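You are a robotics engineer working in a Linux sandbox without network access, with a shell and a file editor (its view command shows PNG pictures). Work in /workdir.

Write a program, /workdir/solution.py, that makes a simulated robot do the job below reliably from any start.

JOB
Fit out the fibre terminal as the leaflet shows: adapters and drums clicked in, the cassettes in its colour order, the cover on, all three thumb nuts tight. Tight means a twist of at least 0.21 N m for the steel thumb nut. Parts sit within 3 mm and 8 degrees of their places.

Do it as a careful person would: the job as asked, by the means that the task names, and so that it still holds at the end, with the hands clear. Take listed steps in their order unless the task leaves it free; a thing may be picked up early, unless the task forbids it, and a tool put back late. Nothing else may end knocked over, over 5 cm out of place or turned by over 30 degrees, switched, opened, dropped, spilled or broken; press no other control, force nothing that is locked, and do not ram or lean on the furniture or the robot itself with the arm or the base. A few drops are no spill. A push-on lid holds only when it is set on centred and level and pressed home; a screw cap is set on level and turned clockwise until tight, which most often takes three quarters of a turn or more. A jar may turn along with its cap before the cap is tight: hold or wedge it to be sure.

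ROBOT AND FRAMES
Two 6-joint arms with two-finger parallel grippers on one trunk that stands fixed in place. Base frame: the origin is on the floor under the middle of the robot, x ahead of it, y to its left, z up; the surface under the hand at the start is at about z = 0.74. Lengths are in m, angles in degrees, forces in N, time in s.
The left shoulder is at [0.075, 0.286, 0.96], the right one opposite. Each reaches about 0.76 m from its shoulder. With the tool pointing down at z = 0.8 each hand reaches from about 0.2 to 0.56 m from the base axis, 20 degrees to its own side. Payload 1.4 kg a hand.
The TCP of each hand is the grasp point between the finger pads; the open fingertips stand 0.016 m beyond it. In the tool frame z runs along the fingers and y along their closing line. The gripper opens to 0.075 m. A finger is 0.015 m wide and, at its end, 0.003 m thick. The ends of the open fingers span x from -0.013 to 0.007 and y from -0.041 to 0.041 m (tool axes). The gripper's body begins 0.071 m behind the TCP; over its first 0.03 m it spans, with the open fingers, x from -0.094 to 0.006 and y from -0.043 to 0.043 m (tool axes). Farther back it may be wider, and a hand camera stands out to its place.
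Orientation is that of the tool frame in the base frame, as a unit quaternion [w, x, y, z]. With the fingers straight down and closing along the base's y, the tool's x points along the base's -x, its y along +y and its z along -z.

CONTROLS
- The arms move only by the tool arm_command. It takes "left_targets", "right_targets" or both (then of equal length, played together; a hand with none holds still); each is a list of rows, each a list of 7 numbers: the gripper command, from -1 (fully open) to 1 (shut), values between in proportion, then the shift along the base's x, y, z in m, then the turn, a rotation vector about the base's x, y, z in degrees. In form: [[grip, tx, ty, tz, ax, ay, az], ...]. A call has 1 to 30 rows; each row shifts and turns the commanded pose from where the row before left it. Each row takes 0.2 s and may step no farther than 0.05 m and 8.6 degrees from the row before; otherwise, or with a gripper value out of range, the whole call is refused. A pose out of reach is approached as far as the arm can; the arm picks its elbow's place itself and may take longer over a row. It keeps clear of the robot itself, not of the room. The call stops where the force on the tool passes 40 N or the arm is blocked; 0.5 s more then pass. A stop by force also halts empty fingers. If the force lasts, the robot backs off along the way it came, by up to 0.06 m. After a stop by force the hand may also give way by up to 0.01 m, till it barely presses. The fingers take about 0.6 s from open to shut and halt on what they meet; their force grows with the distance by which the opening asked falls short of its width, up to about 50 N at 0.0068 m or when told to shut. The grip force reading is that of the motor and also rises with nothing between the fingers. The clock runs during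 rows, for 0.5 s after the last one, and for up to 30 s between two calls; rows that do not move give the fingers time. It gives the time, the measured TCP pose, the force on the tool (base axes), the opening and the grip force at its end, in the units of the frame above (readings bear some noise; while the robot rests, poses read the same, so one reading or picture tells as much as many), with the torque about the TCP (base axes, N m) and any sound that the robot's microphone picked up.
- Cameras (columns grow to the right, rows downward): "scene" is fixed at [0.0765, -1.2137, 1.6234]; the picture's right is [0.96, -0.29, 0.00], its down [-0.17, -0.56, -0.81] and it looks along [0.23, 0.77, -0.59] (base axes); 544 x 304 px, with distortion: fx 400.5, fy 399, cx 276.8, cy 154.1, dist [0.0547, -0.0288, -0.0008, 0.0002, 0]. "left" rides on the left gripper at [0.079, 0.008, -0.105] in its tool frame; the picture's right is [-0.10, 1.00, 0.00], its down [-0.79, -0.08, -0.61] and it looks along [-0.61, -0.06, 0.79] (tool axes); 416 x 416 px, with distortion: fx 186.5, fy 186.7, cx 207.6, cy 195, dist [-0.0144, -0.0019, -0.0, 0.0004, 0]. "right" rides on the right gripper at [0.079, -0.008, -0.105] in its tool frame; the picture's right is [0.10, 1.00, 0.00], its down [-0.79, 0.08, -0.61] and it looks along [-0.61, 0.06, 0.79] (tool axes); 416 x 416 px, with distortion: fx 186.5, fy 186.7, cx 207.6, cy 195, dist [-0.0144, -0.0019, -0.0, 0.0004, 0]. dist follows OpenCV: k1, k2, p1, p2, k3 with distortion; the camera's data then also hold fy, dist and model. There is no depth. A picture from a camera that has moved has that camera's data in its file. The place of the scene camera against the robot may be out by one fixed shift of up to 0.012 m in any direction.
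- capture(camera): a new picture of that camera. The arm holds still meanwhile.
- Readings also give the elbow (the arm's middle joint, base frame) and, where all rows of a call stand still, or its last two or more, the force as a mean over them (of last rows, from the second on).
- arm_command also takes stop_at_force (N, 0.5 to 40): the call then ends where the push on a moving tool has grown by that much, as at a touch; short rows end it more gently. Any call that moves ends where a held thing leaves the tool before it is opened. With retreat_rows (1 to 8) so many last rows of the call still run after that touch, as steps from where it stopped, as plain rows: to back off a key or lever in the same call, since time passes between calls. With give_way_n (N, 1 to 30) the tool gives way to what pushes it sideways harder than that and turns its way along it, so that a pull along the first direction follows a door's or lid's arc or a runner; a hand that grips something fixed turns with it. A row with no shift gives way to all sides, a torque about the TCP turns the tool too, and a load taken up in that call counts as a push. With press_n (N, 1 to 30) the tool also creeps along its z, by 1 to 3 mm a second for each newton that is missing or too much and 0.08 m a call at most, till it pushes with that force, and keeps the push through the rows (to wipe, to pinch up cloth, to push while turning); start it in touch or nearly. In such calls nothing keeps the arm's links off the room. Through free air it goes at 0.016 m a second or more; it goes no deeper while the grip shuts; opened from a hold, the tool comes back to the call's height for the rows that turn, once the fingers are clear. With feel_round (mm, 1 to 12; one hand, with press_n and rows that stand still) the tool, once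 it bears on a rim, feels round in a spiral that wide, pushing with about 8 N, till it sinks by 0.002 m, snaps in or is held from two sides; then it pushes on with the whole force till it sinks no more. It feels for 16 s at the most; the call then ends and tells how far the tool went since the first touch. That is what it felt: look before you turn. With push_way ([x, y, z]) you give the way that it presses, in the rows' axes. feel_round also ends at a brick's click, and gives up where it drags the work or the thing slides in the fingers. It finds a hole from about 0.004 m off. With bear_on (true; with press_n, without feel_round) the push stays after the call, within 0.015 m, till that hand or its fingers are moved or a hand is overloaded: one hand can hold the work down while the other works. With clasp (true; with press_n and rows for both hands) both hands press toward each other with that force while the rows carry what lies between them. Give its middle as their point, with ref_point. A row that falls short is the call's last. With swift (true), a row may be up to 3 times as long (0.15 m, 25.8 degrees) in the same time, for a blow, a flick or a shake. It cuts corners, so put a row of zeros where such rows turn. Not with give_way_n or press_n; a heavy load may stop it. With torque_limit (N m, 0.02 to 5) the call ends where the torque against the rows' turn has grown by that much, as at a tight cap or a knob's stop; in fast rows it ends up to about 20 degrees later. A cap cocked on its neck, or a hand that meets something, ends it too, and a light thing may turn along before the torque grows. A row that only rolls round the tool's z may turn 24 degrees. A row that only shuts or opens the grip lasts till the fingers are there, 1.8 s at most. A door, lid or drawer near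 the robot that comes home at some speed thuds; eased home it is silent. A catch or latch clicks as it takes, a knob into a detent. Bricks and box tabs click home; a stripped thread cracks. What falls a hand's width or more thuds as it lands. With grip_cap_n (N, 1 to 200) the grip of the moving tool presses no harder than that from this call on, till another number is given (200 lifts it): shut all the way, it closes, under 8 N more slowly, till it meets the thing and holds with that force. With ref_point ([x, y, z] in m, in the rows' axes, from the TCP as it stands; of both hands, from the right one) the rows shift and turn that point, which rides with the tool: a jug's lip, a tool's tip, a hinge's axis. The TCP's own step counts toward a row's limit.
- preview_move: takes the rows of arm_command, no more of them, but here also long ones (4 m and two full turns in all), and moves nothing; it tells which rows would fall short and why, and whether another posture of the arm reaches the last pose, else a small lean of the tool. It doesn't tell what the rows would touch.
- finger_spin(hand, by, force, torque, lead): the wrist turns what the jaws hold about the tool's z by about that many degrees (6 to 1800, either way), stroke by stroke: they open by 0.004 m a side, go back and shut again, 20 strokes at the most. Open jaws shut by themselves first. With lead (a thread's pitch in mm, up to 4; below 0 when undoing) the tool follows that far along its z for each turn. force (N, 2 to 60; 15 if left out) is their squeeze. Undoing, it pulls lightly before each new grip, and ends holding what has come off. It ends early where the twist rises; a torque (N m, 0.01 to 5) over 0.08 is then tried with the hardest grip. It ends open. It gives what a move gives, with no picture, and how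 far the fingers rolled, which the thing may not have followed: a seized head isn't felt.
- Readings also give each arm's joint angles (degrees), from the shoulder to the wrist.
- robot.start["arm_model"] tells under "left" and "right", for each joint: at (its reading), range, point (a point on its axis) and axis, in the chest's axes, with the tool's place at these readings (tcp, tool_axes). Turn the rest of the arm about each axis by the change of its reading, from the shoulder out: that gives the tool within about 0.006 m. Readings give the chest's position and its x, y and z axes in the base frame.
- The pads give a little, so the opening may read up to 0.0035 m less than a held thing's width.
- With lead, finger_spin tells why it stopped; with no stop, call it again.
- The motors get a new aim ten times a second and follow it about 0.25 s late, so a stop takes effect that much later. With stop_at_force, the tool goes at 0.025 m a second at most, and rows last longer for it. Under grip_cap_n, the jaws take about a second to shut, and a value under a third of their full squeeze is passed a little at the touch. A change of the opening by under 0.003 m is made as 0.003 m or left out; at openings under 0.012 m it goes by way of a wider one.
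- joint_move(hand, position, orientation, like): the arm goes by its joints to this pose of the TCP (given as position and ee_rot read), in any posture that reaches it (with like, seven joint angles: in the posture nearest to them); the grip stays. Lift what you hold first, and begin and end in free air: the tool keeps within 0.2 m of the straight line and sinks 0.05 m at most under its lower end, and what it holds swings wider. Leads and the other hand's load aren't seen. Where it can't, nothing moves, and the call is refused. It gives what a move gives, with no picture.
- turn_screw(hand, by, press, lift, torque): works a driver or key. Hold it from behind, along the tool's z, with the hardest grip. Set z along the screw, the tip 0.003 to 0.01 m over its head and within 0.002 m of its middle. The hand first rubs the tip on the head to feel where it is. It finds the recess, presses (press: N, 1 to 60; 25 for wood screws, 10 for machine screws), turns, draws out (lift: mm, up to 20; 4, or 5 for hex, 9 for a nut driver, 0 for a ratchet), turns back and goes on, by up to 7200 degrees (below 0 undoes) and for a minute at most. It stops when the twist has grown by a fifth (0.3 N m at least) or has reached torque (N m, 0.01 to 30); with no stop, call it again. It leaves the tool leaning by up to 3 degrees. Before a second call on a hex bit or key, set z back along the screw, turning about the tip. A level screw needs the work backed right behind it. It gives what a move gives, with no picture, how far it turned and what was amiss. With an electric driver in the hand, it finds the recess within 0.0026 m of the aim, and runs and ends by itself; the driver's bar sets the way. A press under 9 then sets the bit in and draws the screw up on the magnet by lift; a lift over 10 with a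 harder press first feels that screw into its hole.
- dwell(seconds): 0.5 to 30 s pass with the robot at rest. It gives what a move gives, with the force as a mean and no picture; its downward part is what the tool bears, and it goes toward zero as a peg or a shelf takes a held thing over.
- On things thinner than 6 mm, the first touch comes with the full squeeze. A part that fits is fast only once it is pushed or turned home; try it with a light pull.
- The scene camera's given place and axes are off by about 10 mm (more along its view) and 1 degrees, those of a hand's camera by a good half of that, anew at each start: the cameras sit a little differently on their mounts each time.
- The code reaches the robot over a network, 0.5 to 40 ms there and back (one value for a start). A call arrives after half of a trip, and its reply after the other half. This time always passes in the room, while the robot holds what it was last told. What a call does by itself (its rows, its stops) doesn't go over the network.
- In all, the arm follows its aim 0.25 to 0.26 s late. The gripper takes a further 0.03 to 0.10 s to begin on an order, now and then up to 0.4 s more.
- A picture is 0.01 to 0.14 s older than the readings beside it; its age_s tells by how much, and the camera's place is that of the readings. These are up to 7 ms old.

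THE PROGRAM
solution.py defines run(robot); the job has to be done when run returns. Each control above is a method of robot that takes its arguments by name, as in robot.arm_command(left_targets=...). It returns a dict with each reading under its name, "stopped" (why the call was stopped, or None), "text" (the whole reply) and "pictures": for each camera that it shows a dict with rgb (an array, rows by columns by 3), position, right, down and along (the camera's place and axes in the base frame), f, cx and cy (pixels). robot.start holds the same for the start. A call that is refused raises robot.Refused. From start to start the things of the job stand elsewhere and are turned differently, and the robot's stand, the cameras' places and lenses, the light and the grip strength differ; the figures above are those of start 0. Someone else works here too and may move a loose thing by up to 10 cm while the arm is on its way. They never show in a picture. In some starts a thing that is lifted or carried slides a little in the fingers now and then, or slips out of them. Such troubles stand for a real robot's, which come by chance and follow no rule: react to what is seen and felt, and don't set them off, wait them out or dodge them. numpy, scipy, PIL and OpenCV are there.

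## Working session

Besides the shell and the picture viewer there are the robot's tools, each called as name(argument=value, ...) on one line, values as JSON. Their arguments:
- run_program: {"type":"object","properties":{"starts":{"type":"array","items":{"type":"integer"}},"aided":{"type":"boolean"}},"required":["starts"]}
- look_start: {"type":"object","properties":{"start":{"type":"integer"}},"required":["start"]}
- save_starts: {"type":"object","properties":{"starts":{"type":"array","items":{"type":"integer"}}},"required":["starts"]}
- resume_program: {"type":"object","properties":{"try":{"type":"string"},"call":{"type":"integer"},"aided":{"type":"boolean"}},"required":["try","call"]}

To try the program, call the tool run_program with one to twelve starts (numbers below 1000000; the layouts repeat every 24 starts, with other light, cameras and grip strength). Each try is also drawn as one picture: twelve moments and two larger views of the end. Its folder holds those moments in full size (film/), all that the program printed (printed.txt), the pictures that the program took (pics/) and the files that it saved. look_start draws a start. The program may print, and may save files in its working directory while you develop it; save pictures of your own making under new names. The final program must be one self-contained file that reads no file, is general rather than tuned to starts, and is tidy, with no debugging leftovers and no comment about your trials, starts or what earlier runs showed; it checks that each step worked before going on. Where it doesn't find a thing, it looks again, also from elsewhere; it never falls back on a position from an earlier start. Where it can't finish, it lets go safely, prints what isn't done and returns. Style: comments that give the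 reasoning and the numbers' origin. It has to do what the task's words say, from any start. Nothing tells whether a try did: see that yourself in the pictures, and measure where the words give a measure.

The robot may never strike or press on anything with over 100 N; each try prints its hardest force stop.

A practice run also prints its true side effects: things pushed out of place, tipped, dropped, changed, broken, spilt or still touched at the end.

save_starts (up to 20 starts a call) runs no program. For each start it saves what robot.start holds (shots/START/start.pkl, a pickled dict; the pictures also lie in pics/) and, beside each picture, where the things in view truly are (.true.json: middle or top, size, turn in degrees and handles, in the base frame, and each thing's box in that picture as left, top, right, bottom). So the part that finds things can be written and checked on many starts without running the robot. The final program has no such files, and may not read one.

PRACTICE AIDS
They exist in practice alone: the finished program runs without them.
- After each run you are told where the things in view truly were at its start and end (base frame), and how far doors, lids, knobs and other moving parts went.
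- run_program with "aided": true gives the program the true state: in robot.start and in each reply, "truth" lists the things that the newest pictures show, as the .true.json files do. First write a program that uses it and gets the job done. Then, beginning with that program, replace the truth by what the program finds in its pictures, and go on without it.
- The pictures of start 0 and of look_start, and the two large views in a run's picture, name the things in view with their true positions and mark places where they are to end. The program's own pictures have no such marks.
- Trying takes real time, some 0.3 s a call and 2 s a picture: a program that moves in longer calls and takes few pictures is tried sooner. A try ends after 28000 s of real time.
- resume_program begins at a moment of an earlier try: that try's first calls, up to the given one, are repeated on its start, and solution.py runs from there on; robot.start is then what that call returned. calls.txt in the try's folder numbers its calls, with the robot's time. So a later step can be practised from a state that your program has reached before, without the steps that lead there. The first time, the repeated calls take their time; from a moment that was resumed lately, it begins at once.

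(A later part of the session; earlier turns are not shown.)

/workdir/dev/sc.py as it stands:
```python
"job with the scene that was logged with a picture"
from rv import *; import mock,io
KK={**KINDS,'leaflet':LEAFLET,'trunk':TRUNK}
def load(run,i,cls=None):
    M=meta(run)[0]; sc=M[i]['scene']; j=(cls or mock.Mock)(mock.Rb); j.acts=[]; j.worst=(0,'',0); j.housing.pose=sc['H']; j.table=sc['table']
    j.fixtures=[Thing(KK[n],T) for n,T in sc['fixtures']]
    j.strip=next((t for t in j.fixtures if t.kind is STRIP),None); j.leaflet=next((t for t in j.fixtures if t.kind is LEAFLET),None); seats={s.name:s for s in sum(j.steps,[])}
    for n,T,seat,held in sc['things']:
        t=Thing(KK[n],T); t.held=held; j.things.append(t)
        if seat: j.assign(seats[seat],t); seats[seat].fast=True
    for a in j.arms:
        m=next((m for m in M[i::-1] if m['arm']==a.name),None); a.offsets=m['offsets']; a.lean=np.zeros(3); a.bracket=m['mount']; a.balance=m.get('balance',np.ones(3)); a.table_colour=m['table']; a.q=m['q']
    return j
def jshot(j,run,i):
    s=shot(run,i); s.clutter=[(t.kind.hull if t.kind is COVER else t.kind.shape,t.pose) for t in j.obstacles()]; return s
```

```bash
cd /workdir; cat src/c_parts.py src/e_arm.py
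```

```text
# All sizes below were measured in close pictures of the hand cameras. A part's
# origin is the middle of its underside, with x along its longer side.

SLOTS = [(-75.8, 6.7)] + [(-44.3 + 37.9 * i, 13.2) for i in range(4)]  # middle, half width
RAIL_Y, STACK, CRADLE, MIDDLE_ROW, POST_X, NOTCHES = -55, (-55, 47), (62, 47), -8, 113, (-70, 0, 70)
HALF_X, HALF_Y, WALL, RIM, FLOOR = 130, 105, 3.4, 32.8, 3.1
LID = 33.6  # the cover's top, over its own rim
THREAD = 6.6  # turns of a nut on its stud, with a pitch of 1 mm
HANDLE = (-34.5, 34.5, -6.7, 6.7, LID, 57.3)
FINGERTIPS = np.array([[-6.5, 0, 16], [6.5, 0, 16]])  # the ends of a finger's edge, in tool axes


def housing_solids():
    """Boxes and tubes of the housing without its floor; -y is the notched front."""
    inner_x, inner_y = HALF_X - WALL, HALF_Y - WALL
    boxes = mirrored((inner_x, HALF_X, -HALF_Y, HALF_Y, FLOOR, RIM), y=False)
    boxes += [(-inner_x, inner_x, inner_y, HALF_Y, FLOOR, RIM), (-inner_x, inner_x, -HALF_Y, -inner_y, FLOOR, 11)]
    ends = [-inner_x] + [x + side for x in NOTCHES for side in (-11, 11)] + [inner_x]
    boxes += [(a, b, -HALF_Y, -inner_y, 11, RIM) for a, b in zip(ends[::2], ends[1::2])]
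    rail = [(-94, 94, -8, 8, FLOOR, 17)]
    ends = [-94] + [x + side * half for x, half in SLOTS for side in (-1, 1)] + [94]
    for a, b in zip(ends[::2], ends[1::2]):
        rail += mirrored((a, b, 1.7, 8, 17, 24), x=False)
    cradle = [(-36, 36, -20, 20, FLOOR, 9)] + mirrored((40.4, 44.8, -16, 16, FLOOR, 15.5), y=False)
    cradle += mirrored((30, 40, 25.3, 30, FLOOR, 15.7))
    tubes = [(*STACK, 2.7, 0, FLOOR, 46.6), (0, MIDDLE_ROW, 14.6, 11.6, FLOOR, 9)]
    for side in (-1, 1):
        tubes += [(STACK[0] + side * 38, STACK[1], 2.7, 0, FLOOR, 42.8), (side * 62, MIDDLE_ROW, 4.8, 0, FLOOR, 18.5),
                  (side * POST_X, 0, 8, 0, FLOOR, 63), (side * POST_X, 0, 2.7, 0, 63, 74)]
    return boxes + shifted(rail, 0, RAIL_Y) + shifted(cradle, *CRADLE), tubes


def adapter_shape(half, caps):
    boxes = [(-half, half, -13.7, 13.7, 0, 9)] + mirrored((half, half + 4.7, -1.5, 1.5, 0, 9), y=False)
    for x in caps:
        boxes += mirrored((x - 4.4, x + 4.4, 13.7, 18.9, 1, 8), x=False)
    return Shape(boxes, lines=[((-half, y, 9), (half, y, 9)) for y in (-4.25, 4.25)], spacing=1)


def cassette_shape():
    boxes = [(-50, 50, -28, 28, 0, 4)] + mirrored((-50, 50, 25.1, 28, 4, 9), x=False)
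    boxes += mirrored((47.1, 50, -25.1, 25.1, 4, 9), y=False)
    return Shape(boxes, [(0, 0, 9.2, 3.7, 4, 8.5)] + [(x, 0, 12.5, 11.1, 4, 7.5) for x in (-29, 29)])


def grommet_shape():
    return Shape([(-10.6, 10.6, -2.1, 2.1, 3, 22)] + mirrored((-14.2, 14.2, 2.1, 7.5, 0, 22), x=False), spacing=1)


def cover_lines():
    """The cover is clear, so its edges are drawn as lines that nothing of it hides."""
    label = np.array(rectangle(30, 8, LID + 0.3))
    return np.array([*rectangle(HALF_X - 0.8, HALF_Y - 0.8, LID), *label + [0, 87.4, 0], *label - [0, 87.4, 0]])


def housing_shape():
    boxes, tubes = housing_solids()
    return Shape([(-HALF_X, HALF_X, -HALF_Y, HALF_Y, 0, FLOOR), *boxes], tubes, spacing=2.5)


def patch(xs, ys, z):
    return np.transpose(mesh(xs, ys, [z]))


def disc(radius, z):
    return np.vstack([[0, 0, 0], circle(8) * radius / 2, circle(8) * radius]) + z * UP


# Degrees about the jaws' closing line. At 52 the camera would be as low as the fingertips.
TILTS = (-8, 0, 8, 16, 22, 28, 35, 42, 49)


class Hold:
    """A way to hold a part: across width, with the fingers ending tip above its underside.

    It has one tool pose (in the part's axes) for each heading that the part's symmetry
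    makes alike. A rough hold is off the middle, or steep, and only serves to fetch the part.
    """

    def __init__(self, width, tip, tilt, headings, at=(0, 0), turn=0, rough=False):
        self.width, self.tip, self.tilt, self.turn = width, tip, tilt, turn
        self.rough = rough or tilt > 35
        R = pointing(0, tilt * DEG)
        # The middle of the pads' ends comes over the place, their lowest corner to tip.
        position = -R @ [0, 0, 11]
        position[2] = tip - (FINGERTIPS @ R.T)[:, 2].min()
        self.headings = np.multiply(headings, DEG)
        self.pose = flat(*at, turn * DEG) @ frame(position, R)
        self.poses = flat(0, 0, self.headings) @ self.pose
        self.slack = 5  # by which the shut jaws may miss the width
        self.release = self  # the hold as which the part is put down again


class Kind:
    """A sort of thing. Its marks are points of known colour, the most telling first. Each of
    its grasps is (width, tip, place, turn), the first being the one by which it is fitted.
    Shut fingertips press it home at its button, and draw it along by one of its handles.
    The more the hand is tilted, the flatter the camera's view; tight fits bear less of that.
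    Its coat gives the colour at any point of its surface, if that is not all of the first mark's."""

    def __init__(self, name, count, shape, marks=(), grasps=(), hull=None, button=None, handles=None,
                 steepest=35, coat=None):
        self.name, self.count, self.shape, self.marks, self.steepest = name, count, shape, marks, steepest
        self.coat = coat or (lambda *point: marks[0][0] if marks else "light")
        self.round = not len(shape.boxes)
        self.height, self.radius = shape.high[2], shape.radius
        self.small = bool(self.radius < 40)  # such a part is easily mistaken, for something else or as it lies
        self.tall = self.height > 2 * shape.high[:2].min()  # such a part may tip
        self.button = np.array(button or (0, 0, self.height))
        self.handles = np.array(handles or [self.button])
        self.hull = hull or (shape if self.round else Shape([np.c_[shape.low, shape.high]], spacing=20))
        self.corners = np.array(list(itertools.product(*np.c_[shape.low, shape.high])))
        self.half = shape.high[:2]
        sides = [np.linspace(a, b, int(np.linalg.norm(np.subtract(b, a)) / 12) + 2) for a, b in rectangle(*self.half, 0)]
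        self.outline = circle(12) * self.radius if self.round else np.vstack(sides)
        headings = range(0, 360, 15 if self.round else 180)
        self.holds = [Hold(width, tip, tilt, headings, *place, rough=i > 0)
                      for i, (width, tip, *place) in enumerate(grasps) for tilt in TILTS]
        if self.round:  # it shoots out of fingers that end short of its middle, as steep ones easily do
            self.holds[-2:] = [Hold(hold.width, min(hold.tip, 6), hold.tilt, headings, (4, 0)) for hold in self.holds[-2:]]

    def skin(self):
        """Points of the surface, the normals there, and their colours."""
        points, normals = self.shape.surface()
        return points, normals, np.array([self.coat(*point) for point in points])

    def middle(self):
        return (self.skin[0].min(0) + self.skin[0].max(0)) / 2

    def beyond(self, poses, points):
        """How far, in plan view, points lie outside the footprint at each pose."""
        local = abs(apply(inverse(poses), points)[..., :2])
        if self.round:
            return np.linalg.norm(local, axis=-1) - self.radius
        x, y = np.moveaxis(local - self.half, -1, 0)
        return np.hypot(np.maximum(x, 0), np.maximum(y, 0)) + np.minimum(np.maximum(x, y), 0)


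def adapter(colour, count, half, caps):
    marks = [(colour, patch(span(half - 2, 2.2), (-11, -8, 8, 11), 9)), ("pale", patch(span(half - 2, 2.2), [0], 9)),
             ("black", patch(caps, (-16.5, 16.5), 8))]
    return Kind(colour + " adapter", count, adapter_shape(half, caps), marks,
                [(38, 0), (2 * half + 9.4, 0, (0, 0), 90)], steepest=28,
                coat=lambda x, y, z: "black" if abs(y) > 13.7 else "plain" if abs(y) < 4.25 and z > 8 else colour)


def housing():
    """It is slid by a wall: at the corners' sides, the middles, and between the notches."""
    kind = Kind("housing", 1, housing_shape(), hull=Shape(*housing_solids(), spacing=20))
    places = [((x, HALF_Y - WALL / 2), 0) for x in (-100, -35, 35, 100)] + [((HALF_X - WALL / 2, y), 90) for y in (-65, 65)]
    kind.holds = [Hold(WALL, 16, tilt, (0, 180), at, turn + flip)
                  for at, turn in places for flip in (0, 180) for tilt in (0, 16, 28)]
    return kind


HOUSING = housing()
SINGLE, TWIN = adapter("blue", 1, 6.4, [0]), adapter("green", 4, 12.9, [-6.4, 6.4])
SPLITTER = Kind("splitter", 1, Shape([(-40, 40, -25, 25, 0, 12)], lines=rectangle(32, 10.9, 12)),
                [("pale", patch(span(29, 9.7), (-8.5, 8.5), 12)), ("black", patch(span(36, 12), (-21, -16, 16, 21), 12))],
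                [(50, 0), (50, 0, (-25, 0))], handles=[(-28, 0, 12), (28, 0, 12)],
                coat=lambda x, y, z: "light" if abs(x) < 32 and abs(y) < 10.9 and z > 11 else "black")
CASSETTES = [Kind(colour + " cassette", 1, cassette_shape(), [(colour, patch(span(47, 15.7), span(25, 12.5), 7))],
                  [(56, 0), (56, 0, (-35, 0))], button=(20, 18, 4), handles=[(-29, 0, 4), (29, 0, 4)])
             for colour in ("blue", "orange", "green", "brown")]  # from the bottom up, as in the leaflet
NUT = Kind("thumb nut", 3, Shape(tubes=[(0, 0, 7, 2.8, 0, 5.2), (0, 0, 14, 0, 5.2, 13.5), (0, 0, 13, 0, 14.6, 15)], spacing=1),
           [("steel", disc(11, 15))], [(28, 3)], hull=Shape(tubes=[(0, 0, 14, 0, 0, 15)]), steepest=16,
           coat=lambda *point: "light")
CAPSULE = Kind("capsule", 1, Shape(tubes=[(0, 0, 10.55, 0, 1.1, 24.4), (0, 0, 10.85, 0, 24.4, 28.9), (0, 0, 9.45, 0, 29.6, 30)], spacing=1),
               [("orange", disc(8, 30))], [(22, 12)], hull=Shape(tubes=[(0, 0, 11, 0, 0, 30)]),
               coat=lambda x, y, z: "orange" if z > 24.4 else "light")
DRUM = Kind("drum", 2, Shape(tubes=[(0, 0, 14.5, 5, 0, 16), (0, 0, 14.5, 0, 16, 19.9), (0, 0, 16.25, 11.6, 19.9, 22.1)], spacing=1),
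            [("yellow", disc(14, 22))], [(32, 12)], steepest=22)
GROMMET = Kind("grommet", 3, grommet_shape(), [("black", np.transpose(mesh(span(12, 6), (-5, 5), (2, 20))))],
               [(15, 6), (15, 12, (-8, 0)), (29, 12, (0, 0), 90)], steepest=28)
COVER = Kind("cover", 1, Shape([HANDLE], lines=[*cover_lines(), *rectangle(HALF_X, HALF_Y, 0)], spacing=2),
             [("yellow", patch(span(27, 6.75), (83, 92), LID)), ("yellow", patch(span(27, 6.75), (-83, -92), LID)),
              ("pale", patch(span(30, 10), (-3, 3), 57))],
             [(14, LID + 3)], hull=Shape([(-HALF_X, HALF_X, -HALF_Y, HALF_Y, 0, LID), HANDLE], spacing=15),
             handles=[(0, -80, LID), (0, 80, LID), (-90, 0, LID), (90, 0, LID)])
BY_HANDLE = [Hold(14, RIM + LID + 4, tilt, (0, 180)) for tilt in TILTS]  # holds on the closed housing
KINDS = [COVER, SPLITTER, *CASSETTES, TWIN, SINGLE, DRUM, CAPSULE, GROMMET, NUT]

# What stays put: the strip that the adapters lie on, the leaflet on its easel (which leans
# back by 25 degrees from its front, -y), and the beam that carries the arms.
STRIP = Kind("strip", 1, Shape([(-130, 130, -7, 7, 0, 8)], spacing=2), [("black", patch(span(126, 6), (-4, 4), 8))])
EASEL = Shape([(-225, 225, 0.36 * z - 85, 85, z, z + 40) for z in range(0, 320, 40)], spacing=200)
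LEAFLET = Kind("leaflet", 1, EASEL, hull=EASEL)
TRUNK = Kind("trunk", 1, Shape([(-135, 135, -380, 380, 0, 165)], spacing=200))


class Seat:
    """Where a part belongs in the housing. Its underside meets the guides at the height
    entry. It is pressed home with push (N), or, without one, till it clicks."""

    def __init__(self, name, kind, x, y, z, entry, push=None):
        self.name, self.kind, self.pose, self.push = name, kind, frame([x, y, z]), push
        self.depth = entry - z
        self.thing, self.fast = None, False
        self.tries = 0  # to press or screw home what is on it
        self.turns = THREAD  # that a nut may still need


def leaflet_steps():
    """The seats of steps 2 to 10 of the leaflet; within each list the order is free."""
    sides = (("left", -1), ("right", 1))
    return [
        [Seat(f"adapter {i + 1}", TWIN if i else SINGLE, x, RAIL_Y, 17, 24) for i, (x, _) in enumerate(SLOTS)],
        [Seat("splitter", SPLITTER, *CRADLE, 9, 16, 10)],
        *[[Seat(kind.name, kind, *STACK, FLOOR + 9 * i, 46, 6)] for i, kind in enumerate(CASSETTES)],
        [Seat("stack nut", NUT, *STACK, FLOOR + 36, 46.6, 4)],
        [Seat("capsule", CAPSULE, 0, MIDDLE_ROW, FLOOR, 9, 8)]
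        + [Seat(f"{name} drum", DRUM, 62 * side, MIDDLE_ROW, FLOOR, 18.5) for name, side in sides],
        [Seat(f"grommet {i + 1}", GROMMET, x, WALL / 2 - HALF_Y, 11, RIM, 12) for i, x in enumerate(NOTCHES)],
        [Seat("cover", COVER, 0, 0, RIM, 44, 14)],
        [Seat(f"{name} cover nut", NUT, POST_X * side, 0, RIM + LID, 74, 4) for name, side in sides],
    ]


@functools.cache
def assembly(*seats):
    """The housing with the parts of these seats, as one shape."""
    parts = [(HOUSING.shape, np.zeros(3))] + [(seat.kind.shape, seat.pose[:3, 3]) for seat in seats]
    return Shape(np.vstack([shape.boxes + place[:, None] for shape, place in parts]),
                 np.vstack([shape.tubes + (x, y, 0, 0, z, z) for shape, (x, y, z) in parts]),
                 np.vstack([shape.lines + place for shape, place in parts]), spacing=2.5)


# The hand, in tool axes. At these depths z a finger runs from its front face back
# to the given x and is so thick; measured in pictures of one hand by the other.
FINGER_Z = np.array([16, 6, -5, -12, -22, -31, -44, -52])
FINGER_BACK = np.array([-6.5, -16, -27, -35, -47, -62, -96, -96])
FINGER_THICK = np.array([2.8, 4.5, 6.4, 7.6, 11.7, 15.5, 21.5, 24])
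FINGER_FRONT = 6.8
BODY = [(-96, 10, -48, 48, -101, -62), (-76, -12, -32, 32, -170, -101)]
# The outline of a finger as its own camera sees it: x, y beyond half the opening, z.
FINGER_OUTLINE = np.array([(-39.9, 1.9, -23), (-22.8, 0.5, -5), (-5.5, 0.3, 16), (6.5, 0.3, 16),
                           (6.5, 2.8, 16), (7, 7.4, -11.5), (7.1, 11.7, -22), (7, 19.4, -40)])
TIP = frame([0, 0, 16])


def hand_pieces(opening):
    """Corner points of convex pieces that together make up the hand."""
    pieces = [list(itertools.product(*np.reshape(box, (3, 2)))) for box in BODY]
    for side in (-1, 1):
        levels = [[(x, side * (opening / 2 + y), z) for x in (FINGER_FRONT, back) for y in (0, thick)]
                  for z, back, thick in zip(FINGER_Z, FINGER_BACK, FINGER_THICK)]
        levels.append([(x, y, -70) for x, y, _ in levels[-1]])
        pieces += [lower + upper for lower, upper in zip(levels, levels[1:])]
    return np.array(pieces, float)


def hand_points(opening, mount):
    """Points over the hand's surface, closest together near the fingertips."""
    points = []
    for z in (16, 12, 7, 1, -6, -14, -23, -33, -44, -54):
        back, thick = (np.interp(-z, -FINGER_Z, table) for table in (FINGER_BACK, FINGER_THICK))
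        for x in np.linspace(back, FINGER_FRONT, int((FINGER_FRONT - back) / (6 - z / 8)) + 2):
            points += [(x, side * (opening / 2 + y), z) for side in (-1, 1) for y in (0, thick)]
    for box in BODY:
        points += itertools.product(np.linspace(*box[:2], 5), np.linspace(*box[2:4], 5), box[5:])
    # The camera is a 20 mm cube just behind its lens, on a stick from the motor.
    cube = apply(mount, list(itertools.product((-11, 0, 11), (-11, 0, 11), (-22, 0))))
    return np.vstack([points, cube, np.linspace((-12, 0, -120), cube.mean(0), 6)])


# -------------------------------------------------------------------- arms

STIFFNESS = np.array([80, 80, 80, 10, 10, 10]) * 1e3  # N mm a radian, from pressing on the table
LEAST_BEND = 24 * DEG  # with a straighter elbow the arm follows its rows late and badly
MOST_BEND = 143 * DEG  # beyond it the wrist meets the arm's own base
WIDEST = 75.0
SHUT = 0.0
# The robot stops short of its own beam, a box with this far corner. Spheres (x, y, z in
# tool axes, radius) give the poses that preview_move refuses for that, to within 10 mm.
BEAM = np.array([145, 412, 103])
SPHERES = np.array([(91, 0, -121, 33), (-45, 0, -150, 68), (-11, 25, -31, 57), (-11, -25, -31, 57),
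                    (-79, 50, -53, 34), (-79, -50, -53, 34)])


class Arm:
    """One arm. Its true joint angles are the readings plus offsets that calibration finds."""

    def __init__(self, robot, name):
        self.robot, self.name, self.shoulder = robot, name, SHOULDERS[name]
        self.side = np.sign(self.shoulder[1])
        self.offsets = np.zeros(6)
        self.read(robot.start)
        picture = robot.start["pictures"][name]
        axes = Rotation.from_matrix(np.transpose([picture[k] for k in ("right", "down", "along")]))
        self.lean = np.zeros(3)
        self.bracket = inverse(self.tool) @ frame(np.multiply(picture["position"], 1e3) - TABLE, axes.as_matrix())
        self.eye = self.bracket[:3, 3]  # where the robot takes the camera to be
        self.aim, self.goal, self.asked = self.q, self.tool, WIDEST
        self.trim = np.zeros(3)  # shift of the aim that makes up for friction and sag
        self.weight = 0.0  # of what is held, in N
        self.thing = self.hold = self.grip = None  # what is held, how, and its pose in the tool's axes
        self.seen = None  # that pose as pictures show it, with their errors
        self.heard = ""
        self.balance = np.ones(3)  # gains of the camera's colours
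        self.table_colour = np.log(TABLE_COLOUR)  # as this camera last saw it
        self.in_step = True  # whether the robot's commanded pose is known to be self.aim

    def read(self, reply):
        """Take in the readings. The position has the finest steps, so it is trusted most."""
        w, x, y, z = reply[self.name + "_ee_rot"]
        angles = np.delete(reply[self.name + "_joint angles"], 2) - [0, 0, 0, 0, 90, 0]
        angles = angles * DEG * [-self.side, 1, 1, 1, -self.side, -self.side]
        position = np.multiply(reply[self.name + "_position"], 1e3) - TABLE
        pose, J = forward(self.shoulder, angles)
        turn = rot_vector(Rotation.from_quat([x, y, z, w]).as_matrix() @ pose[:3, :3].T)
        scale = np.r_[[1 / 0.1] * 3, [1 / 0.0006] * 3]  # rounding of the readings: mm, radians
        A, b = J * scale[:, None], np.r_[position - pose[:3, 3], turn] * scale
        self.q = angles + np.linalg.solve(A.T @ A + np.eye(6) / 0.0006 ** 2, A.T @ b)
        self.opening = reply[self.name + "_grip_width"] * 1e3
        self.force = np.array(reply[self.name + "_contact_force"], float)
        self.moment = np.array(reply[self.name + "_moment"], float)  #dbg

    def true_pose(self, q):
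        return forward(self.shoulder, q + self.offsets)[0]

    @property
    def mount(self):
        """The camera's pose in the tool's axes; a lean about the fingertips keeps them where they are seen."""
        return nudged(TIP, np.r_[0, 0, 0, self.lean]) @ inverse(TIP) @ self.bracket

    @property
    def tool(self):
        return self.true_pose(self.q)

    @property
    def load(self):
        """The pose of what is held."""
        return self.tool @ self.grip

    @property
    def wrench(self):
        """Force (N) and torque (N mm) of the tool, from how far the joints trail their aim."""
        J = forward(self.shoulder, self.q + self.offsets)[1]
        return np.linalg.solve(J.T, STIFFNESS * (self.aim - self.q))

    def leeway(self, poses):
        """How far (mm) these poses lie inside the arm's working range.

        The range ends where the elbow is nearly straight or sharply bent, at the beam, in
        front of the other arm, and 3 degrees before each stop; there a degree counts as 3 mm.
        """
        q, short = backward(self.shoulder, poses)
        read = q - self.offsets
        stops = np.minimum(read - RANGES[:, 0], RANGES[:, 1] - read).min(-1)
        # The wrist's offset brings its stop nearer, the more so the straighter the elbow is.
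        early = (self.offsets[3] + 0.5 * DEG) * 85 * DEG / np.maximum(read[..., 2], 30 * DEG)
        stops = np.minimum(stops, np.pi / 2 - early - read[..., 3]) - 3 * DEG
        stops = np.minimum(stops, MOST_BEND - read[..., 2])
        slack = (UPPER_ARM + FOREARM) * (1 - np.cos((LEAST_BEND + self.offsets[2]) / 2))
        centres = apply(poses, SPHERES[:, :3])
        centres[..., 1] = abs(centres[..., 1])
        beam = (np.linalg.norm(np.maximum(centres - BEAM, 0), axis=-1) - SPHERES[:, 3]).min(-1) - 10
        return np.min([3 * stops / DEG, -short - slack, beam, poses[..., 1, 3] * self.side + 240], 0)

    def access(self, poses):
        """The leeway for coming down to these poses from above, where the arm may fall a little short."""
        return np.minimum(self.leeway(poses), self.leeway(raised(poses, 45)) + 12)

    def aim_for(self, pose, push=(0, 0, 0), twist=0.0):
        """The reading to ask for so that the tool comes to the pose and pushes with
        that force and that twist (N mm) about the vertical."""
        q = backward(self.shoulder, moved(pose, self.trim), LEAST_BEND + self.offsets[2] - 2 * DEG)[0]
        wrench = np.r_[np.add(push, self.weight * UP), 0, 0, twist]
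        aim = q - self.offsets + forward(self.shoulder, q)[1].T @ wrench / STIFFNESS
        return np.clip(aim, RANGES[:, 0] + DEG, RANGES[:, 1] - DEG)

    def take_in(self, reply):
        self.read(reply)
        self.heard += " ".join(line for line in reply["text"].splitlines() if line.startswith("heard"))
        if reply["stopped"]:
            self.fall_out(reply["stopped"])

    def fall_out(self, why):
        self.aim, self.goal, self.trim, self.in_step = self.q, self.tool, np.zeros(3), False
        raise Stopped(f"the {self.name} arm: {why}")

    def check_arrival(self, within):
        """Rows that the robot cuts short are not reported, so the pose is checked."""
        if np.linalg.norm((self.goal - self.tool)[:3, 3]) > within:
            self.fall_out("it did not get to its place")

    def play(self, aims, opening=None, stride=45, **options):
        """Go through the aims by the joints, in rows of at most stride mm, 8 degrees, and 11 at a joint."""
        self.asked = self.asked if opening is None else min(opening, WIDEST)
        rows, last = [], forward(self.shoulder, self.aim)[0]
        for aim in aims:
            for count in itertools.count(int(abs(aim - self.aim).max() / (11 * DEG)) + 1):
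                poses = [last] + [forward(self.shoulder, q)[0] for q in np.linspace(self.aim, aim, count + 1)[1:]]
                steps = np.array([np.r_[b[:3, 3] - a[:3, 3], rot_vector(b[:3, :3] @ a[:3, :3].T) / DEG]
                                  for a, b in zip(poses, poses[1:])])
                if (np.linalg.norm(steps.reshape(-1, 2, 3), axis=2) <= [stride, 8.2]).all():
                    break
            rows += [[1 - 2 * self.asked / WIDEST, *(s[:3] / 1e3), *s[3:]] for s in steps]
            self.aim, last = aim, poses[-1]
        for i in range(0, len(rows), 30):
            targets = {self.name + "_targets": np.array(rows[i:i + 30]).tolist()}
            self.take_in(self.robot.arm_command(**targets, **options))

    def line(self, goal, down=0.0, **options):
        """Move in a straight line, ending with a downward push of so many N."""
        step = step_to(self.goal, goal)
        count = int(max(np.linalg.norm(step[:3]) / 25, np.linalg.norm(step[3:]) / (7 * DEG))) + 1
        shares = np.arange(1, count + 1) / count
        aims = [self.aim_for(between(self.goal, goal, s), -down * UP * (s == 1)) for s in shares]
        self.goal = goal
        self.play(aims, **options)

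    def touch(self, goal, down=3.0):
        """Come down onto something at 25 mm a second; four times that may strike with 40 N.

        The push is added only then, as in free air it would bend the wrist aside.
        """
        self.line(goal, stride=5)
        if down:
            self.line(goal, down, stride=5)

    def cross(self, goal, height, fence, opening=None):
        """Go straight up, across by the joints, and straight down to the goal. On the way
        across, the hand and its load stay above the height and short of x = fence."""
        bulk = hand_points(WIDEST, self.mount)
        if self.thing:
            bulk = np.vstack([bulk, apply(self.grip, self.thing.kind.corners)])

        def column(pose):
            rise = max(height - apply(pose, bulk)[:, 2].min(), 0)
            return [raised(pose, z) for z in np.linspace(0, rise, int(np.ceil(rise / 35)) + 1)]

        up, down = column(self.goal), column(goal)[::-1]
        if not self.in_step:
            self.play([self.aim_for(pose) for pose in up])
            self.fall_in()
            up = up[-1:]
        a, b = (backward(self.shoulder, pose, LEAST_BEND)[0] for pose in (up[-1], down[0]))
        count = int(max(apart(up[-1], down[0]) / 80, abs(b - a).max() / (25 * DEG))) + 1
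        across = [column(forward(self.shoulder, q)[0])[-1] for q in np.linspace(a, b, count + 1)[1:-1]]
        across = [moved(pose, [min(fence - apply(pose, bulk)[:, 0].max(), 0), 0, 0]) for pose in across]
        self.goal, self.trim = goal, np.zeros(3)
        self.play([self.aim_for(pose) for pose in up[1:] + across + down + [goal]], opening)
        self.check_arrival(30)

    def fall_in(self):
        """A stop leaves the commanded pose unknown; a joint move to the present aim sets it anew."""
        pose = forward(self.shoulder, self.aim)[0]
        x, y, z, w = Rotation.from_matrix(pose[:3, :3]).as_quat()
        position = ((pose[:3, 3] + TABLE) / 1e3).tolist()
        with contextlib.suppress(self.robot.Refused):  # then it is tried again on the next way
            self.take_in(self.robot.joint_move(hand=self.name, position=position, orientation=[w, x, y, z]))
            self.in_step = True

    def settle(self, goal, within=(1.0, 1.0, 2.0), tries=4, **options):
        """Move to a pose in free air and correct the aim till the readings agree with it."""
        for _ in range(tries):
            self.line(goal, **options)
            self.catch_up()
            miss = goal[:3, 3] - self.tool[:3, 3]
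            if (abs(miss) < within).all():
                break
            self.trim = self.trim + 0.7 * np.clip(miss, -8, 8)
        self.check_arrival(14)

    def catch_up(self):
        """Friction holds the elbow back by a degree. From nearly straight, it lags for seconds by much more."""
        for _ in range(4):
            if abs(self.aim - self.q)[2] > 3 * DEG:
                self.play([self.aim] * 3)

    def jaws(self, opening, **options):
        self.play([self.aim], opening, **options)

    def look(self, clutter):
        """A picture may be 0.14 s older than the readings, so it is only taken with the arm at rest."""
        for _ in range(6):
            before = self.tool
            self.read(self.robot.dwell(seconds=0.5))
            if np.linalg.norm((self.tool - before)[:3, 3]) < 1:
                break
            DEV('still moving', (self.tool - before)[:3, 3])  #dbg
        shot = Shot(self.robot.capture(camera=self.name)["pictures"][self.name], self, clutter)
        DEV.shot(shot)  #dbg
        return shot

    def find_fingers(self, shots):
        """Set the camera's place on its mount by the outlines of the open fingers.

        It may be 20 mm off, mostly along the view. The fingers are darker than
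        nearly anything behind them, so only clear edges count.
        """
        def outline(opening):
            corners = [(FINGER_OUTLINE + [0, opening / 2, 0]) * [1, side, 1] for side in (-1, 1)]
            return Shape(lines=[pair for c in corners for pair in zip(c, c[1:])], spacing=1)

        views = [(shot, outline(shot.opening)) for shot in shots]
        shifts = np.transpose(mesh(span(9, 1), span(9, 1), span(22, 2))) @ self.mount[:3, :3].T
        scores = 0
        for shot, shape in views[:4]:
            shot.refresh()
            shot.fingers[:] = False
            scores = scores + shot.scan(shape, shot.tool @ frame(shifts), most=60)
        shift = shifts[scores.argmax()]
        for radius in (3, 2, 1.5, 1.5):
            found = []
            for shot, shape in views:
                off, weight, J = shot.measure(shot.tool @ frame(shift), *shape.edges(self.mount[:3, 3]), radius)
                found.append(np.c_[J[:, :3], off, weight ** 2 / (1 + (off / (0.3 * radius)) ** 2)])
            J, off, weight = np.split(np.vstack(found), [3, 4], axis=1)
            shift = shift + np.linalg.solve(J.T @ (J * weight) + 0.01 * np.eye(3), J.T @ (weight * off)).ravel()
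        self.bracket = moved(self.bracket, -shift)
        for shot in shots:
            shot.refresh()
```

```bash
cd /workdir; cat dev/devtools.py; cat dev/x7.py; cat dev/ed.py; ls runs; cat dev/sq dev/lg; cat dev/mk.py
```

```text
import os, pickle, time, traceback, numpy as np, builtins
np.set_printoptions(precision=1,suppress=True,linewidth=190)
class Dev:
    def __init__(s):
        live='/runs/' in os.getcwd() or os.path.exists('.link')
        s.f=open('log.txt','w') if live else None; s.g=open('calls.log','w') if live else None
        s.meta=[]; s.t0=time.time(); s.truth=None; s.clock=0; s.n=0; s.hook=lambda job: None; s.nut=lambda *a: None; s.saved=0
    def __call__(s,*a):
        builtins.print(f'[{s.clock:.0f}s c{s.n} p{len(s.meta)-1}]',*[round(float(x),2) if isinstance(x,(float,np.floating)) else x for x in a],file=s.f,flush=True)
    def shot(s,shot):
        shot.index=len(s.meta); s.meta.append(dict(balance=shot.arm.balance,truth=s.truth,scene=s.scene(),arm=shot.arm.name,q=shot.q,opening=shot.opening,focal=shot.focal,centre=shot.centre,lens=shot.lens,mount=shot.arm.mount,offsets=shot.arm.offsets,fits=[],time=s.clock,clutter=None,table=shot.arm.table_colour))
        if s.g and len(s.meta)%25==0: pickle.dump(s.meta,open('meta.pkl','wb'))
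    def scene(s):
        j=getattr(s,'J',None); return j and dict(H=j.housing.pose,things=[(t.kind.name,t.pose,t.seat and t.seat.name,t.held) for t in j.things],fixtures=[(t.kind.name,t.pose) for t in j.fixtures],table=j.table)
    def fit(s,shot,name,pose,share,tag=''):
        if hasattr(shot,'index') and s.meta: s.meta[shot.index]['fits'].append((name,np.linalg.inv(shot.pose)@pose,share,tag)); s.meta[shot.index].update(mount=shot.arm.mount,offsets=shot.arm.offsets,table=shot.arm.table_colour)
    def six(s,v): return np.r_[v[:3],np.degrees(v[3:])]
    def xyw(s,T): return np.array([T[0,3],T[1,3],np.degrees(np.arctan2(T[1,0],T[0,0])),T[2,3],np.degrees(np.arccos(min(1,T[2,2])))]).round().astype(int)
    def stock(s,kind,score,pose,sure): s('stock',kind.name,score,sure,s.xyw(pose))
    def rest(s,kind,rated): pass
    def crash(s): s('CRASH',traceback.format_exc())
    def job(s,job): s.J=job; s.hook(job)
    def height(s,job,shot,seat):
        import lib; S=job.place_of(seat,0); P,sh=shot.search(lib.NUT.shape,lib.raised(S,lib.span(5,1)[:,None]+4),lib.SEATED); s.fit(shot,lib.NUT.name,P,sh,'nut'); s('height',s.six(lib.step_to(S,P))[2],sh)
    def truly(s,job,arm):
        "estimated and true place of the held part's middle in the housing's axes, turned to the hand's heading"
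        import lib
        if not s.truth: return
        L=s.truth if isinstance(s.truth,list) else s.truth.get('things',[]); k=arm.thing.kind
        H=next((t for t in L if 'housing' in t['name']),None); key={'blue adapter':'single','green adapter':'twin'}.get(k.name,k.name.split()[0] if 'cass' in k.name else k.name.split()[-1])
        mid=lib.apply(arm.load,[0,0,k.height/2]); C=[t for t in L if key in t['name'] and ('cass' in t['name'])==('cass' in k.name)]
        if not H or not C: return
        t=min(C,key=lambda t:np.linalg.norm(np.multiply(t['centre'],1e3)-lib.TABLE-mid)); c=np.multiply(t['centre'],1e3)-lib.TABLE
        if np.linalg.norm(c-mid)>40: return
        w=lib.yaw_of(job.housing.pose); w=w+lib.wrapped(np.radians(H['yaw'])-w,np.pi); Ht=lib.flat(H['centre'][0]*1e3,H['centre'][1]*1e3,w)
        e=lib.apply(lib.inverse(job.housing.pose),mid)-lib.apply(lib.inverse(Ht),c); h=lib.yaw_of(lib.inverse(job.housing.pose)@arm.tool)
        s('truly',k.name,e@lib.rot(2,h),'tilt',t['tilt'],'est',np.degrees(np.arccos(min(1,(lib.inverse(job.housing.pose)@arm.load)[2,2]))))
    def watch(s,robot):
        class W:
            start=robot.start; Refused=robot.Refused
            def __getattr__(w,k):
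                def f(**kw):
                    r=getattr(robot,k)(**kw); s.clock=r.get('time',s.clock); s.truth=r.get('truth',s.truth); s.last=r; s.n+=1
                    h=next((n for n in('left','right') if n+'_targets' in kw or n in(kw.get('hand'),kw.get('camera'))),'left'); rows=np.array(kw.get(h+'_targets',[[0]*7]))
                    extra=[l[:200] for l in r['text'].splitlines() if not l.startswith(('left','right','chest','time','stops so','truth'))] if k!='capture' else ''
                    if s.g and k!='capture': builtins.print(s.n,f'{s.clock:.1f}',k[:3],h[0],len(rows),f'g{rows[-1,0]:.2f}',rows[:,1:4].sum(0)*1e3,rows[:,4:].sum(0),{a:b for a,b in kw.items() if np.isscalar(b) and a not in('hand','camera')} or '','>',np.array(r[h+'_position'])*1e3-[0,0,740],r[h+'_contact_force'],r[h+'_moment'],round(r[h+'_grip_width']*1e3,1),r[h+'_grasp_force'],extra or '',file=s.g,flush=True)
                    for l in extra:
                        if l.startswith('heard') and 'snap' not in l: s('HEARD',l)
                    return r
                return f
        s.truth=robot.start.get('truth'); return W()
    def save(s):
        if s.g: pickle.dump(s.meta,open('meta.pkl','wb'))
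        s('cpu',time.process_time(),'wall',time.time()-s.t0)
DEV=Dev()
from lib import *; import lib,os
N=int(os.getcwd().split('start')[-1].split('/')[0]) if 'start' in os.getcwd() else 0
CAP=4300
def hook(job):
    adv=job.advance; last=[0,0]; crash=DEV.crash; n=[0]
    def advance(s):
        c=sum(x.fast for st in job.steps for x in st)
        if c>last[0]: last[:]=c,DEV.clock
        if DEV.clock>CAP or DEV.clock>last[1]+750: raise KeyboardInterrupt
        adv(s)
    def crashed():
        crash(); n[0]+=1
        if n[0]>2: raise KeyboardInterrupt
    job.advance=advance; DEV.crash=crashed
def run(robot):
    DEV.hook=hook; lib.print=lambda *a: None
    try: lib.run(robot)
    except KeyboardInterrupt: DEV.save()
    print(round(DEV.clock),[s.name for s in sum(DEV.J.open_steps(),[])])
"""edit helper: sub(old,new) finds the one source file that holds old"""
import glob
def sub(old,new,count=1):
    hits=[p for p in glob.glob('/workdir/src/*.py') if old in open(p).read()]
    assert len(hits)==1,(len(hits),old[:80]); s=open(hits[0]).read(); assert count==0 or s.count(old)==count,(s.count(old),old[:80])
    open(hits[0],'w').write(s.replace(old,new))
def cut(a,b,new):
    """replace from marker a up to (not including) marker b"""
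    hits=[p for p in glob.glob('/workdir/src/*.py') if a in open(p).read()]
    assert len(hits)==1,(len(hits),a); s=open(hits[0]).read(); i=s.index(a); j=len(s) if b is None else s.index(b,i+1)
    open(hits[0],'w').write(s[:i]+new+s[j:])
002_start1
003_start0
004_start0
004_start24
006_start0
007_start1
007_start12
007_start13
007_start14
007_start17
007_start18
007_start2
007_start22
007_start23
007_start3
007_start7
007_start9
008_start0
008_start24
008_start48
009_start0
009_start24
010_start20
010_start8
011_start100
011_start101
011_start104
011_start110
011_start111
011_start112
011_start114
011_start115
011_start116
011_start118
011_start96
011_start99
012_start120
012_start139
013_start120
013_start124
013_start125
013_start126
013_start128
013_start130
013_start131
013_start135
013_start137
013_start138
013_start139
013_start141
014_start0
014_start1
015_start144
015_start147
015_start148
015_start149
015_start152
015_start158
015_start159
015_start162
015_start163
015_start168
015_start171
015_start172
016_start192
017_start192
018_start144
018_start147
018_start148
018_start149
018_start152
018_start158
018_start159
018_start162
018_start163
018_start168
018_start171
018_start172
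019_start240
020_start216
020_start219
020_start220
020_start224
020_start231
020_start235
020_start241
020_start245
020_start246
020_start250
020_start251
020_start253
021_start264
022_start265
022_start266
022_start267
022_start268
022_start269
022_start270
022_start271
022_start272
022_start273
022_start274
022_start275
022_start276
023_start277
023_start278
023_start279
024_start301
024_start302
024_start303
024_start304
024_start305
024_start306
024_start307
024_start308
024_start309
024_start310
024_start311
024_start312
025_start313
025_start314
025_start315
025_start316
025_start317
025_start318
025_start319
025_start320
025_start321
025_start322
025_start323
025_start324
026_start325
026_start329
026_start333
026_start334
026_start335
026_start336
026_start337
026_start338
026_start341
026_start342
026_start343
026_start348
027_start348
028_start329
028_start334
028_start335
028_start342
028_start348
029_start342
030_start362
030_start363
030_start364
030_start366
030_start369
030_start370
030_start372
030_start374
030_start378
030_start379
030_start380
030_start383
#!/bin/bash
# sq RUN [n]: troubles, each sort at most n times, with counts
for d in "$@"; do echo "== $d"; grep -E "TROUBLE|HEARD|CRASH|Error|cannot" /workdir/runs/$d/log.txt | sed -E 's/ +/ /g' | awk -v n=${N:-2} '{k=$0; sub(/^\[[^]]*\] /,"",k); gsub(/[-0-9.]+/,"",k); c[k]++; if(c[k]<=n) print substr($0,1,120)} END{for(k in c) if(c[k]>n) print "   x" c[k], substr(k,1,70)}'; tail -1 /workdir/runs/$d/log.txt; done
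#!/bin/bash
# lg RUN t0 t1 [grep pattern]
sed -E 's/ +/ /g; s/\[ /[/g; s/ \]/]/g; s/-0\.([] ])/0\1/g; s/\.([] ])/\1/g' /workdir/runs/$1/log.txt | awk -F'[][ s]' -v a=$2 -v b=$3 '$2>=a && $2<=b' | grep -v " stock " | grep -E "${4:-.}" | cut -c1-${W:-150}
"mock on logged first scenes: python mk.py [o] 026_start335 ..."
from sc import *; import re,io,time,rv,lib,traceback
def one(run,off):
    L=open(f'/workdir/runs/{run}/log.txt').read(); nxt=int(re.search(r'p(\d+)\] PLAN',L).group(1))+1
    j=load(run,nxt); rv._c.clear()
    if run.endswith('335'): next(t for t in j.things if t.kind is GROMMET and apart(t.pose,flat(529,-177))<30).pose=flat(724,138,-117*DEG)
    for a in j.arms:
        a.offsets=a.offsets.copy()
        if off is not None: a.offsets[3]=off*DEG
    DEV.f=None if 'v' in sys.argv else io.StringIO(); t=time.time(); msgs=[]; lib.print=lambda *a: msgs.append(str(a[-1])); DEV.crash=lambda: (print(traceback.format_exc()),sys.exit())
    j.work(); print(run[-3:],int(run[-3:])%24,off,f'{time.time()-t:.0f}s',len(j.acts),' '.join(j.acts)[:int(os.environ.get('W',200))],j.worst,[s.name for s in sum(j.open_steps(),[])][:1],set(msgs) or '',flush=True)
for r in sys.argv[1:]:
    if '_' in r: one(os.path.basename(r),6 if 'o' in sys.argv else -5 if 'n' in sys.argv else None)
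```

```bash
cd /workdir; sed -n '/^class Clues/,$p' src/d_vision.py; grep -n "left the fingers\|HEARD" runs/02[2-6]*/log.txt runs/030*/log.txt | cut -c1-150 | head -60
```

```text
class Clues:
    """What a picture shows of a part that may lie any way up, once the known things are discounted."""

    def __init__(self, shot, kind, known):
        self.shot, self.kind = shot, kind
        self.points, self.normals, colours = kind.skin
        names, self.coats = np.unique([AKIN.get(colour, colour) for colour in colours], return_inverse=True)
        self.paint = np.array([np.where(shot.colours[name], 1.0, -1.0) * ~shot.fingers for name in names])
        fresh = (self.paint > 0) & (names != "plain")[:, None, None]
        lines, taken = np.zeros((2, *shot.fingers.shape), np.uint8)
        for thing in known:
            outline = np.zeros_like(taken)
            corners = np.clip(shot.pixels(apply(thing.place, thing.kind.corners)), -2000, 2000)
            cv2.fillConvexPoly(outline, cv2.convexHull(corners.astype(np.int32)), 1)
            if not thing.seat and thing.kind not in (HOUSING, COVER):  # its place is less well known
                outline = cv2.dilate(outline, np.ones((9, 9)))
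            fresh[np.isin(names, [AKIN.get(colour, colour) for colour in set(thing.kind.skin[2])])] &= outline == 0
            if thing.kind in (HOUSING, COVER):
                u, v = shot.pixels(apply(thing.pose, shot.visible(thing.kind.shape, thing.pose)[0])).round().astype(int).T
                lines[v, u] = 1
            else:
                taken |= outline
        self.fresh = fresh.any(0)
        # The shade along a wall is a broad slope, which taking off the neighbourhood's mean does away with.
        grain = shot.grain - cv2.GaussianBlur(shot.grain.real, (0, 0), 3) - 1j * cv2.GaussianBlur(shot.grain.imag, (0, 0), 3)
        self.grain = 1.3 * grain * (1 - cv2.dilate(lines, np.ones((3, 3))))
        odd = 1.5 * abs(grain) ** 2 * (1 - cv2.dilate(lines | taken | shot.fingers, np.ones((5, 5))))
        own = cv2.dilate((self.paint[names != "plain"] > 0).any(0).astype(np.uint8), np.ones((3, 3)))
        self.hint = (odd * own + self.fresh).astype(np.float32)
        self.screens = [(thing.kind.shape, thing.place) for thing in known if thing.kind is not COVER]
        self.size = np.prod(np.ptp(self.points, axis=0)) ** (1 / 3)

    def votes(self, points):
        """How much each point looks like the part's middle, and whether it is in view."""
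        shot = self.shot
        blur = self.size / 3 * shot.focal[0] / np.linalg.norm(points - shot.pose[:3, 3], axis=1).min()
        blobs = cv2.GaussianBlur(self.hint, (0, 0), blur) - 0.5 * cv2.GaussianBlur(self.hint, (0, 0), 3 * blur)
        seen = shot.shows(points)
        u, v = np.rint(shot.pixels(points) * seen[:, None]).astype(int).T
        return np.sqrt(np.maximum(blobs[v, u], 0)) * seen, seen

    def rate(self, pose, reach):
        """How well the part's edges and colours agree with the picture within reach (mm) of
        this pose, across the line of sight, and the place of its middle where they do best."""
        shot, middle = self.shot, apply(pose, self.kind.middle)
        sight = middle - shot.pose[:3, 3]
        ways = np.linalg.svd(sight[None])[2][1:]
        shifts = np.transpose(mesh(*[span(reach, reach / 5)] * 2)) @ ways
        moves = shot.pixels(middle + shifts) - shot.pixels(middle)

        def at(uv):
            return np.rint(np.clip(uv + moves[:, None], 0, shot.size - 1)).astype(int).T[::-1]

        # Edges count by the pixels that they take up, so that more of them explain more.
        points, ways, _ = self.kind.shape.edges(apply(inverse(pose), shot.pose[:3, 3]))
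        uv, normal, _ = shot.normals(pose, points, ways)
        pixel = np.linalg.norm(sight) / shot.focal[0]
        once = np.unique(np.rint(uv * min(1, 2 * pixel) / 2) @ [1, 1j], return_index=True)[1]
        edges = ((normal[once, 0] - 1j * normal[once, 1]) ** 2 @ self.grain[tuple(at(uv[once]))]).real
        edges /= np.sqrt(len(once) * 6 * self.kind.radius / max(1, 2 * pixel))
        # Its own colours should fill its outline, and not spill over it.
        facing = -self.normals @ pose[:3, :3].T @ sight / np.linalg.norm(sight)
        front = np.flatnonzero(facing > 0.2)[::2]
        inside = facing[front] @ self.paint[(self.coats[front, None], *at(shot.pixels(apply(pose, self.points[front]))))]
        outward = circle(24)[:, :2]
        border = uv[(uv @ outward.T).argmax(0)]
        border = np.vstack([border + 2.5 * outward, (border + np.roll(border, 1, 0)) / 2 + 2.5 * outward])
        scores = edges + 0.3 * inside / facing[front].sum() - 0.4 * self.fresh[tuple(at(border))].mean(0)
        return scores.max(), middle + shifts[scores.argmax()]

    def sureness(self, pose):
        """The share of its edges that the picture shows, less what it lacks of its colours, and
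        more where they are not those of a known thing."""
        spread = np.repeat([2, 2 * DEG], 3)
        pose, share = self.shot.fit(self.kind.shape, pose, spread, (2, 1.5), self.screens)
        points = apply(pose, self.points)
        front = ((self.shot.pose[:3, 3] - points) * (self.normals @ pose[:3, :3].T)).sum(1) > 0
        front &= self.shot.shows(points, self.screens)
        u, v = np.rint(self.shot.pixels(points[front])).astype(int).T
        DEV.fit(self.shot, self.kind.name, pose, share, 'lie')  #dbg
        painted, fresh = np.sum([self.paint[self.coats[front], v, u] > 0, self.fresh[v, u]], 1) / (front.sum() + 1)
        return share - 0.5 * max(0.7 - painted, 0) + 0.15 * fresh


def crossing(clues, points):
    """The point nearest to the lines of sight through these, one in each picture."""
    ways = np.array([point - clue.shot.pose[:3, 3] for clue, point in zip(clues, points)])
    across = 1.002 * np.eye(3) - ways[:, :, None] * ways[:, None] / (ways ** 2).sum(1)[:, None, None]
    return np.linalg.solve(across.sum(0), np.einsum("nij,nj->i", across, points))


def best_lie(clues, points, attitudes, reach, housing):
    """The pose of a part near one of these points, by improving on the best of these attitudes.

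    On the table it lies on a face; in the housing it may lean on things, but not be in them.
    """
    kind, chance = clues[0].kind, np.random.default_rng(0)
    eye = np.mean([clue.shot.pose[:3, 3] for clue in clues], 0)

    def aboard(middle):
        return HOUSING.beyond(housing, middle) < 8

    def grounded(R, middle):
        lowest = middle[2] + ((kind.skin[0] - kind.middle) @ R[2]).min() - 0.5
        rise = np.clip(lowest, *((FLOOR, 70) if aboard(middle) else (0, 4))) - lowest
        return middle + (eye - middle) * rise / (eye - middle)[2]

    def rated(R, middle, reach):
        pose = frame(grounded(R, middle) - R @ kind.middle, R)
        scores, places = zip(*[clue.rate(pose, reach) for clue in clues])
        faces = [R[2, 2], np.hypot(*R[2, :2])] if kind.round else R[2]
        askew = min(np.arccos(min(np.abs(faces).max(), 1)) / DEG, 15) * (0.002 if aboard(middle) else 0.008)
        middle = grounded(R, crossing(clues, places))
        skin = apply(inverse(housing) @ frame(middle, R), kind.skin[0][::13] - kind.middle)
        return np.mean(scores) - askew - 0.3 * np.mean(np.clip(-3 * HOUSING.hull.distance(skin), 0, 4)), R, middle

    results = [rated(R, point, reach) for point in points for R in attitudes]
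    for turn, reach, count in ((0, 3, 60), (8, 3 + reach / 10, 12), (5, 2.5, 6), (3, 2, 3), (2, 2, 1)):
        results = sorted(results, key=lambda result: -result[0])[:count]
        for i, (_, R, middle) in enumerate(results):
            results[i] = rated(R, middle, reach)
            for step in chance.normal(0, turn * DEG, (10 * bool(turn), 3)):
                _, R, middle = results[i]
                results[i] = max(results[i], rated(rot_by(step) @ R, middle, reach), key=lambda result: result[0])
    _, R, middle = results[0]
    DEV('rate', results[0][0])  #dbg
    return frame(middle - R @ kind.middle, R)


def all_attitudes(kind):
    """Attitudes 22.5 degrees apart; those that the part's symmetry makes alike come once."""
    attitudes = []
    for lean in np.arange(9) * 22.5 * DEG:
        count = 1 if kind.round else max(1, 2 * round(4 * np.sin(lean)))
        yaws = [0] if kind.round and abs(np.sin(lean)) < 0.1 else np.arange(16) * 22.5 * DEG
        attitudes += [rot(2, yaw) @ rot(1, lean) @ rot(2, i * np.pi / count) for yaw in yaws for i in range(count)]
    return attitudes
runs/022_start276/log.txt:533:[1018s c767 p148] HEARD heard: thud
runs/022_start276/log.txt:534:[1018s c768 p148] HEARD heard: thud, thud
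runs/023_start277/log.txt:64:[189s c110 p30] TROUBLE the green adapter has left the fingers
runs/023_start277/log.txt:78:[253s c138 p36] HEARD heard: thud
runs/023_start277/log.txt:79:[255s c140 p36] TROUBLE the green adapter has left the fingers
runs/023_start277/log.txt:109:[396s c206 p49] TROUBLE the thumb nut has left the fingers
runs/023_start278/log.txt:65:[198s c111 p30] TROUBLE the green adapter has left the fingers
runs/023_start279/log.txt:62:[178s c107 p30] TROUBLE the green adapter has left the fingers
runs/023_start279/log.txt:78:[247s c139 p36] TROUBLE the capsule has left the fingers
runs/024_start303/log.txt:270:[752s c519 p105] HEARD heard: thud
runs/024_start303/log.txt:272:[752s c519 p105] TROUBLE the orange cassette has left the fingers
runs/024_start303/log.txt:334:[932s c650 p133] TROUBLE the orange cassette has left the fingers
runs/024_start310/log.txt:495:[1482s c958 p179] TROUBLE the drum has left the fingers
runs/025_start313/log.txt:374:[996s c693 p130] HEARD heard: thud, thud, thud, thud
runs/025_start314/log.txt:357:[1090s c720 p132] TROUBLE the orange cassette has left the fingers
runs/025_start319/log.txt:187:[547s c368 p78] TROUBLE the brown cassette has left the fingers
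runs/025_start319/log.txt:817:[2443s c1685 p300] TROUBLE the cover has left the fingers
runs/025_start319/log.txt:845:[2560s c1766 p313] TROUBLE the cover has left the fingers
runs/026_start348/log.txt:808:[2237s c1584 p290] HEARD heard: thud, thud, thud
runs/030_start369/log.txt:752:[2742s c1797 p402] HEARD heard: thud, thud, thud
runs/030_start370/log.txt:336:[884s c615 p119] HEARD heard: thud
runs/030_start370/log.txt:338:[884s c615 p119] TROUBLE the brown cassette has left the fingers
runs/030_start378/log.txt:525:[1424s c1022 p189] TROUBLE the thumb nut has left the fingers
runs/030_start378/log.txt:560:[1503s c1078 p200] HEARD heard: thud
runs/030_start378/log.txt:562:[1503s c1078 p200] TROUBLE the cover has left the fingers
runs/030_start378/log.txt:664:[1934s c1297 p237] TROUBLE the thumb nut has left the fingers
```

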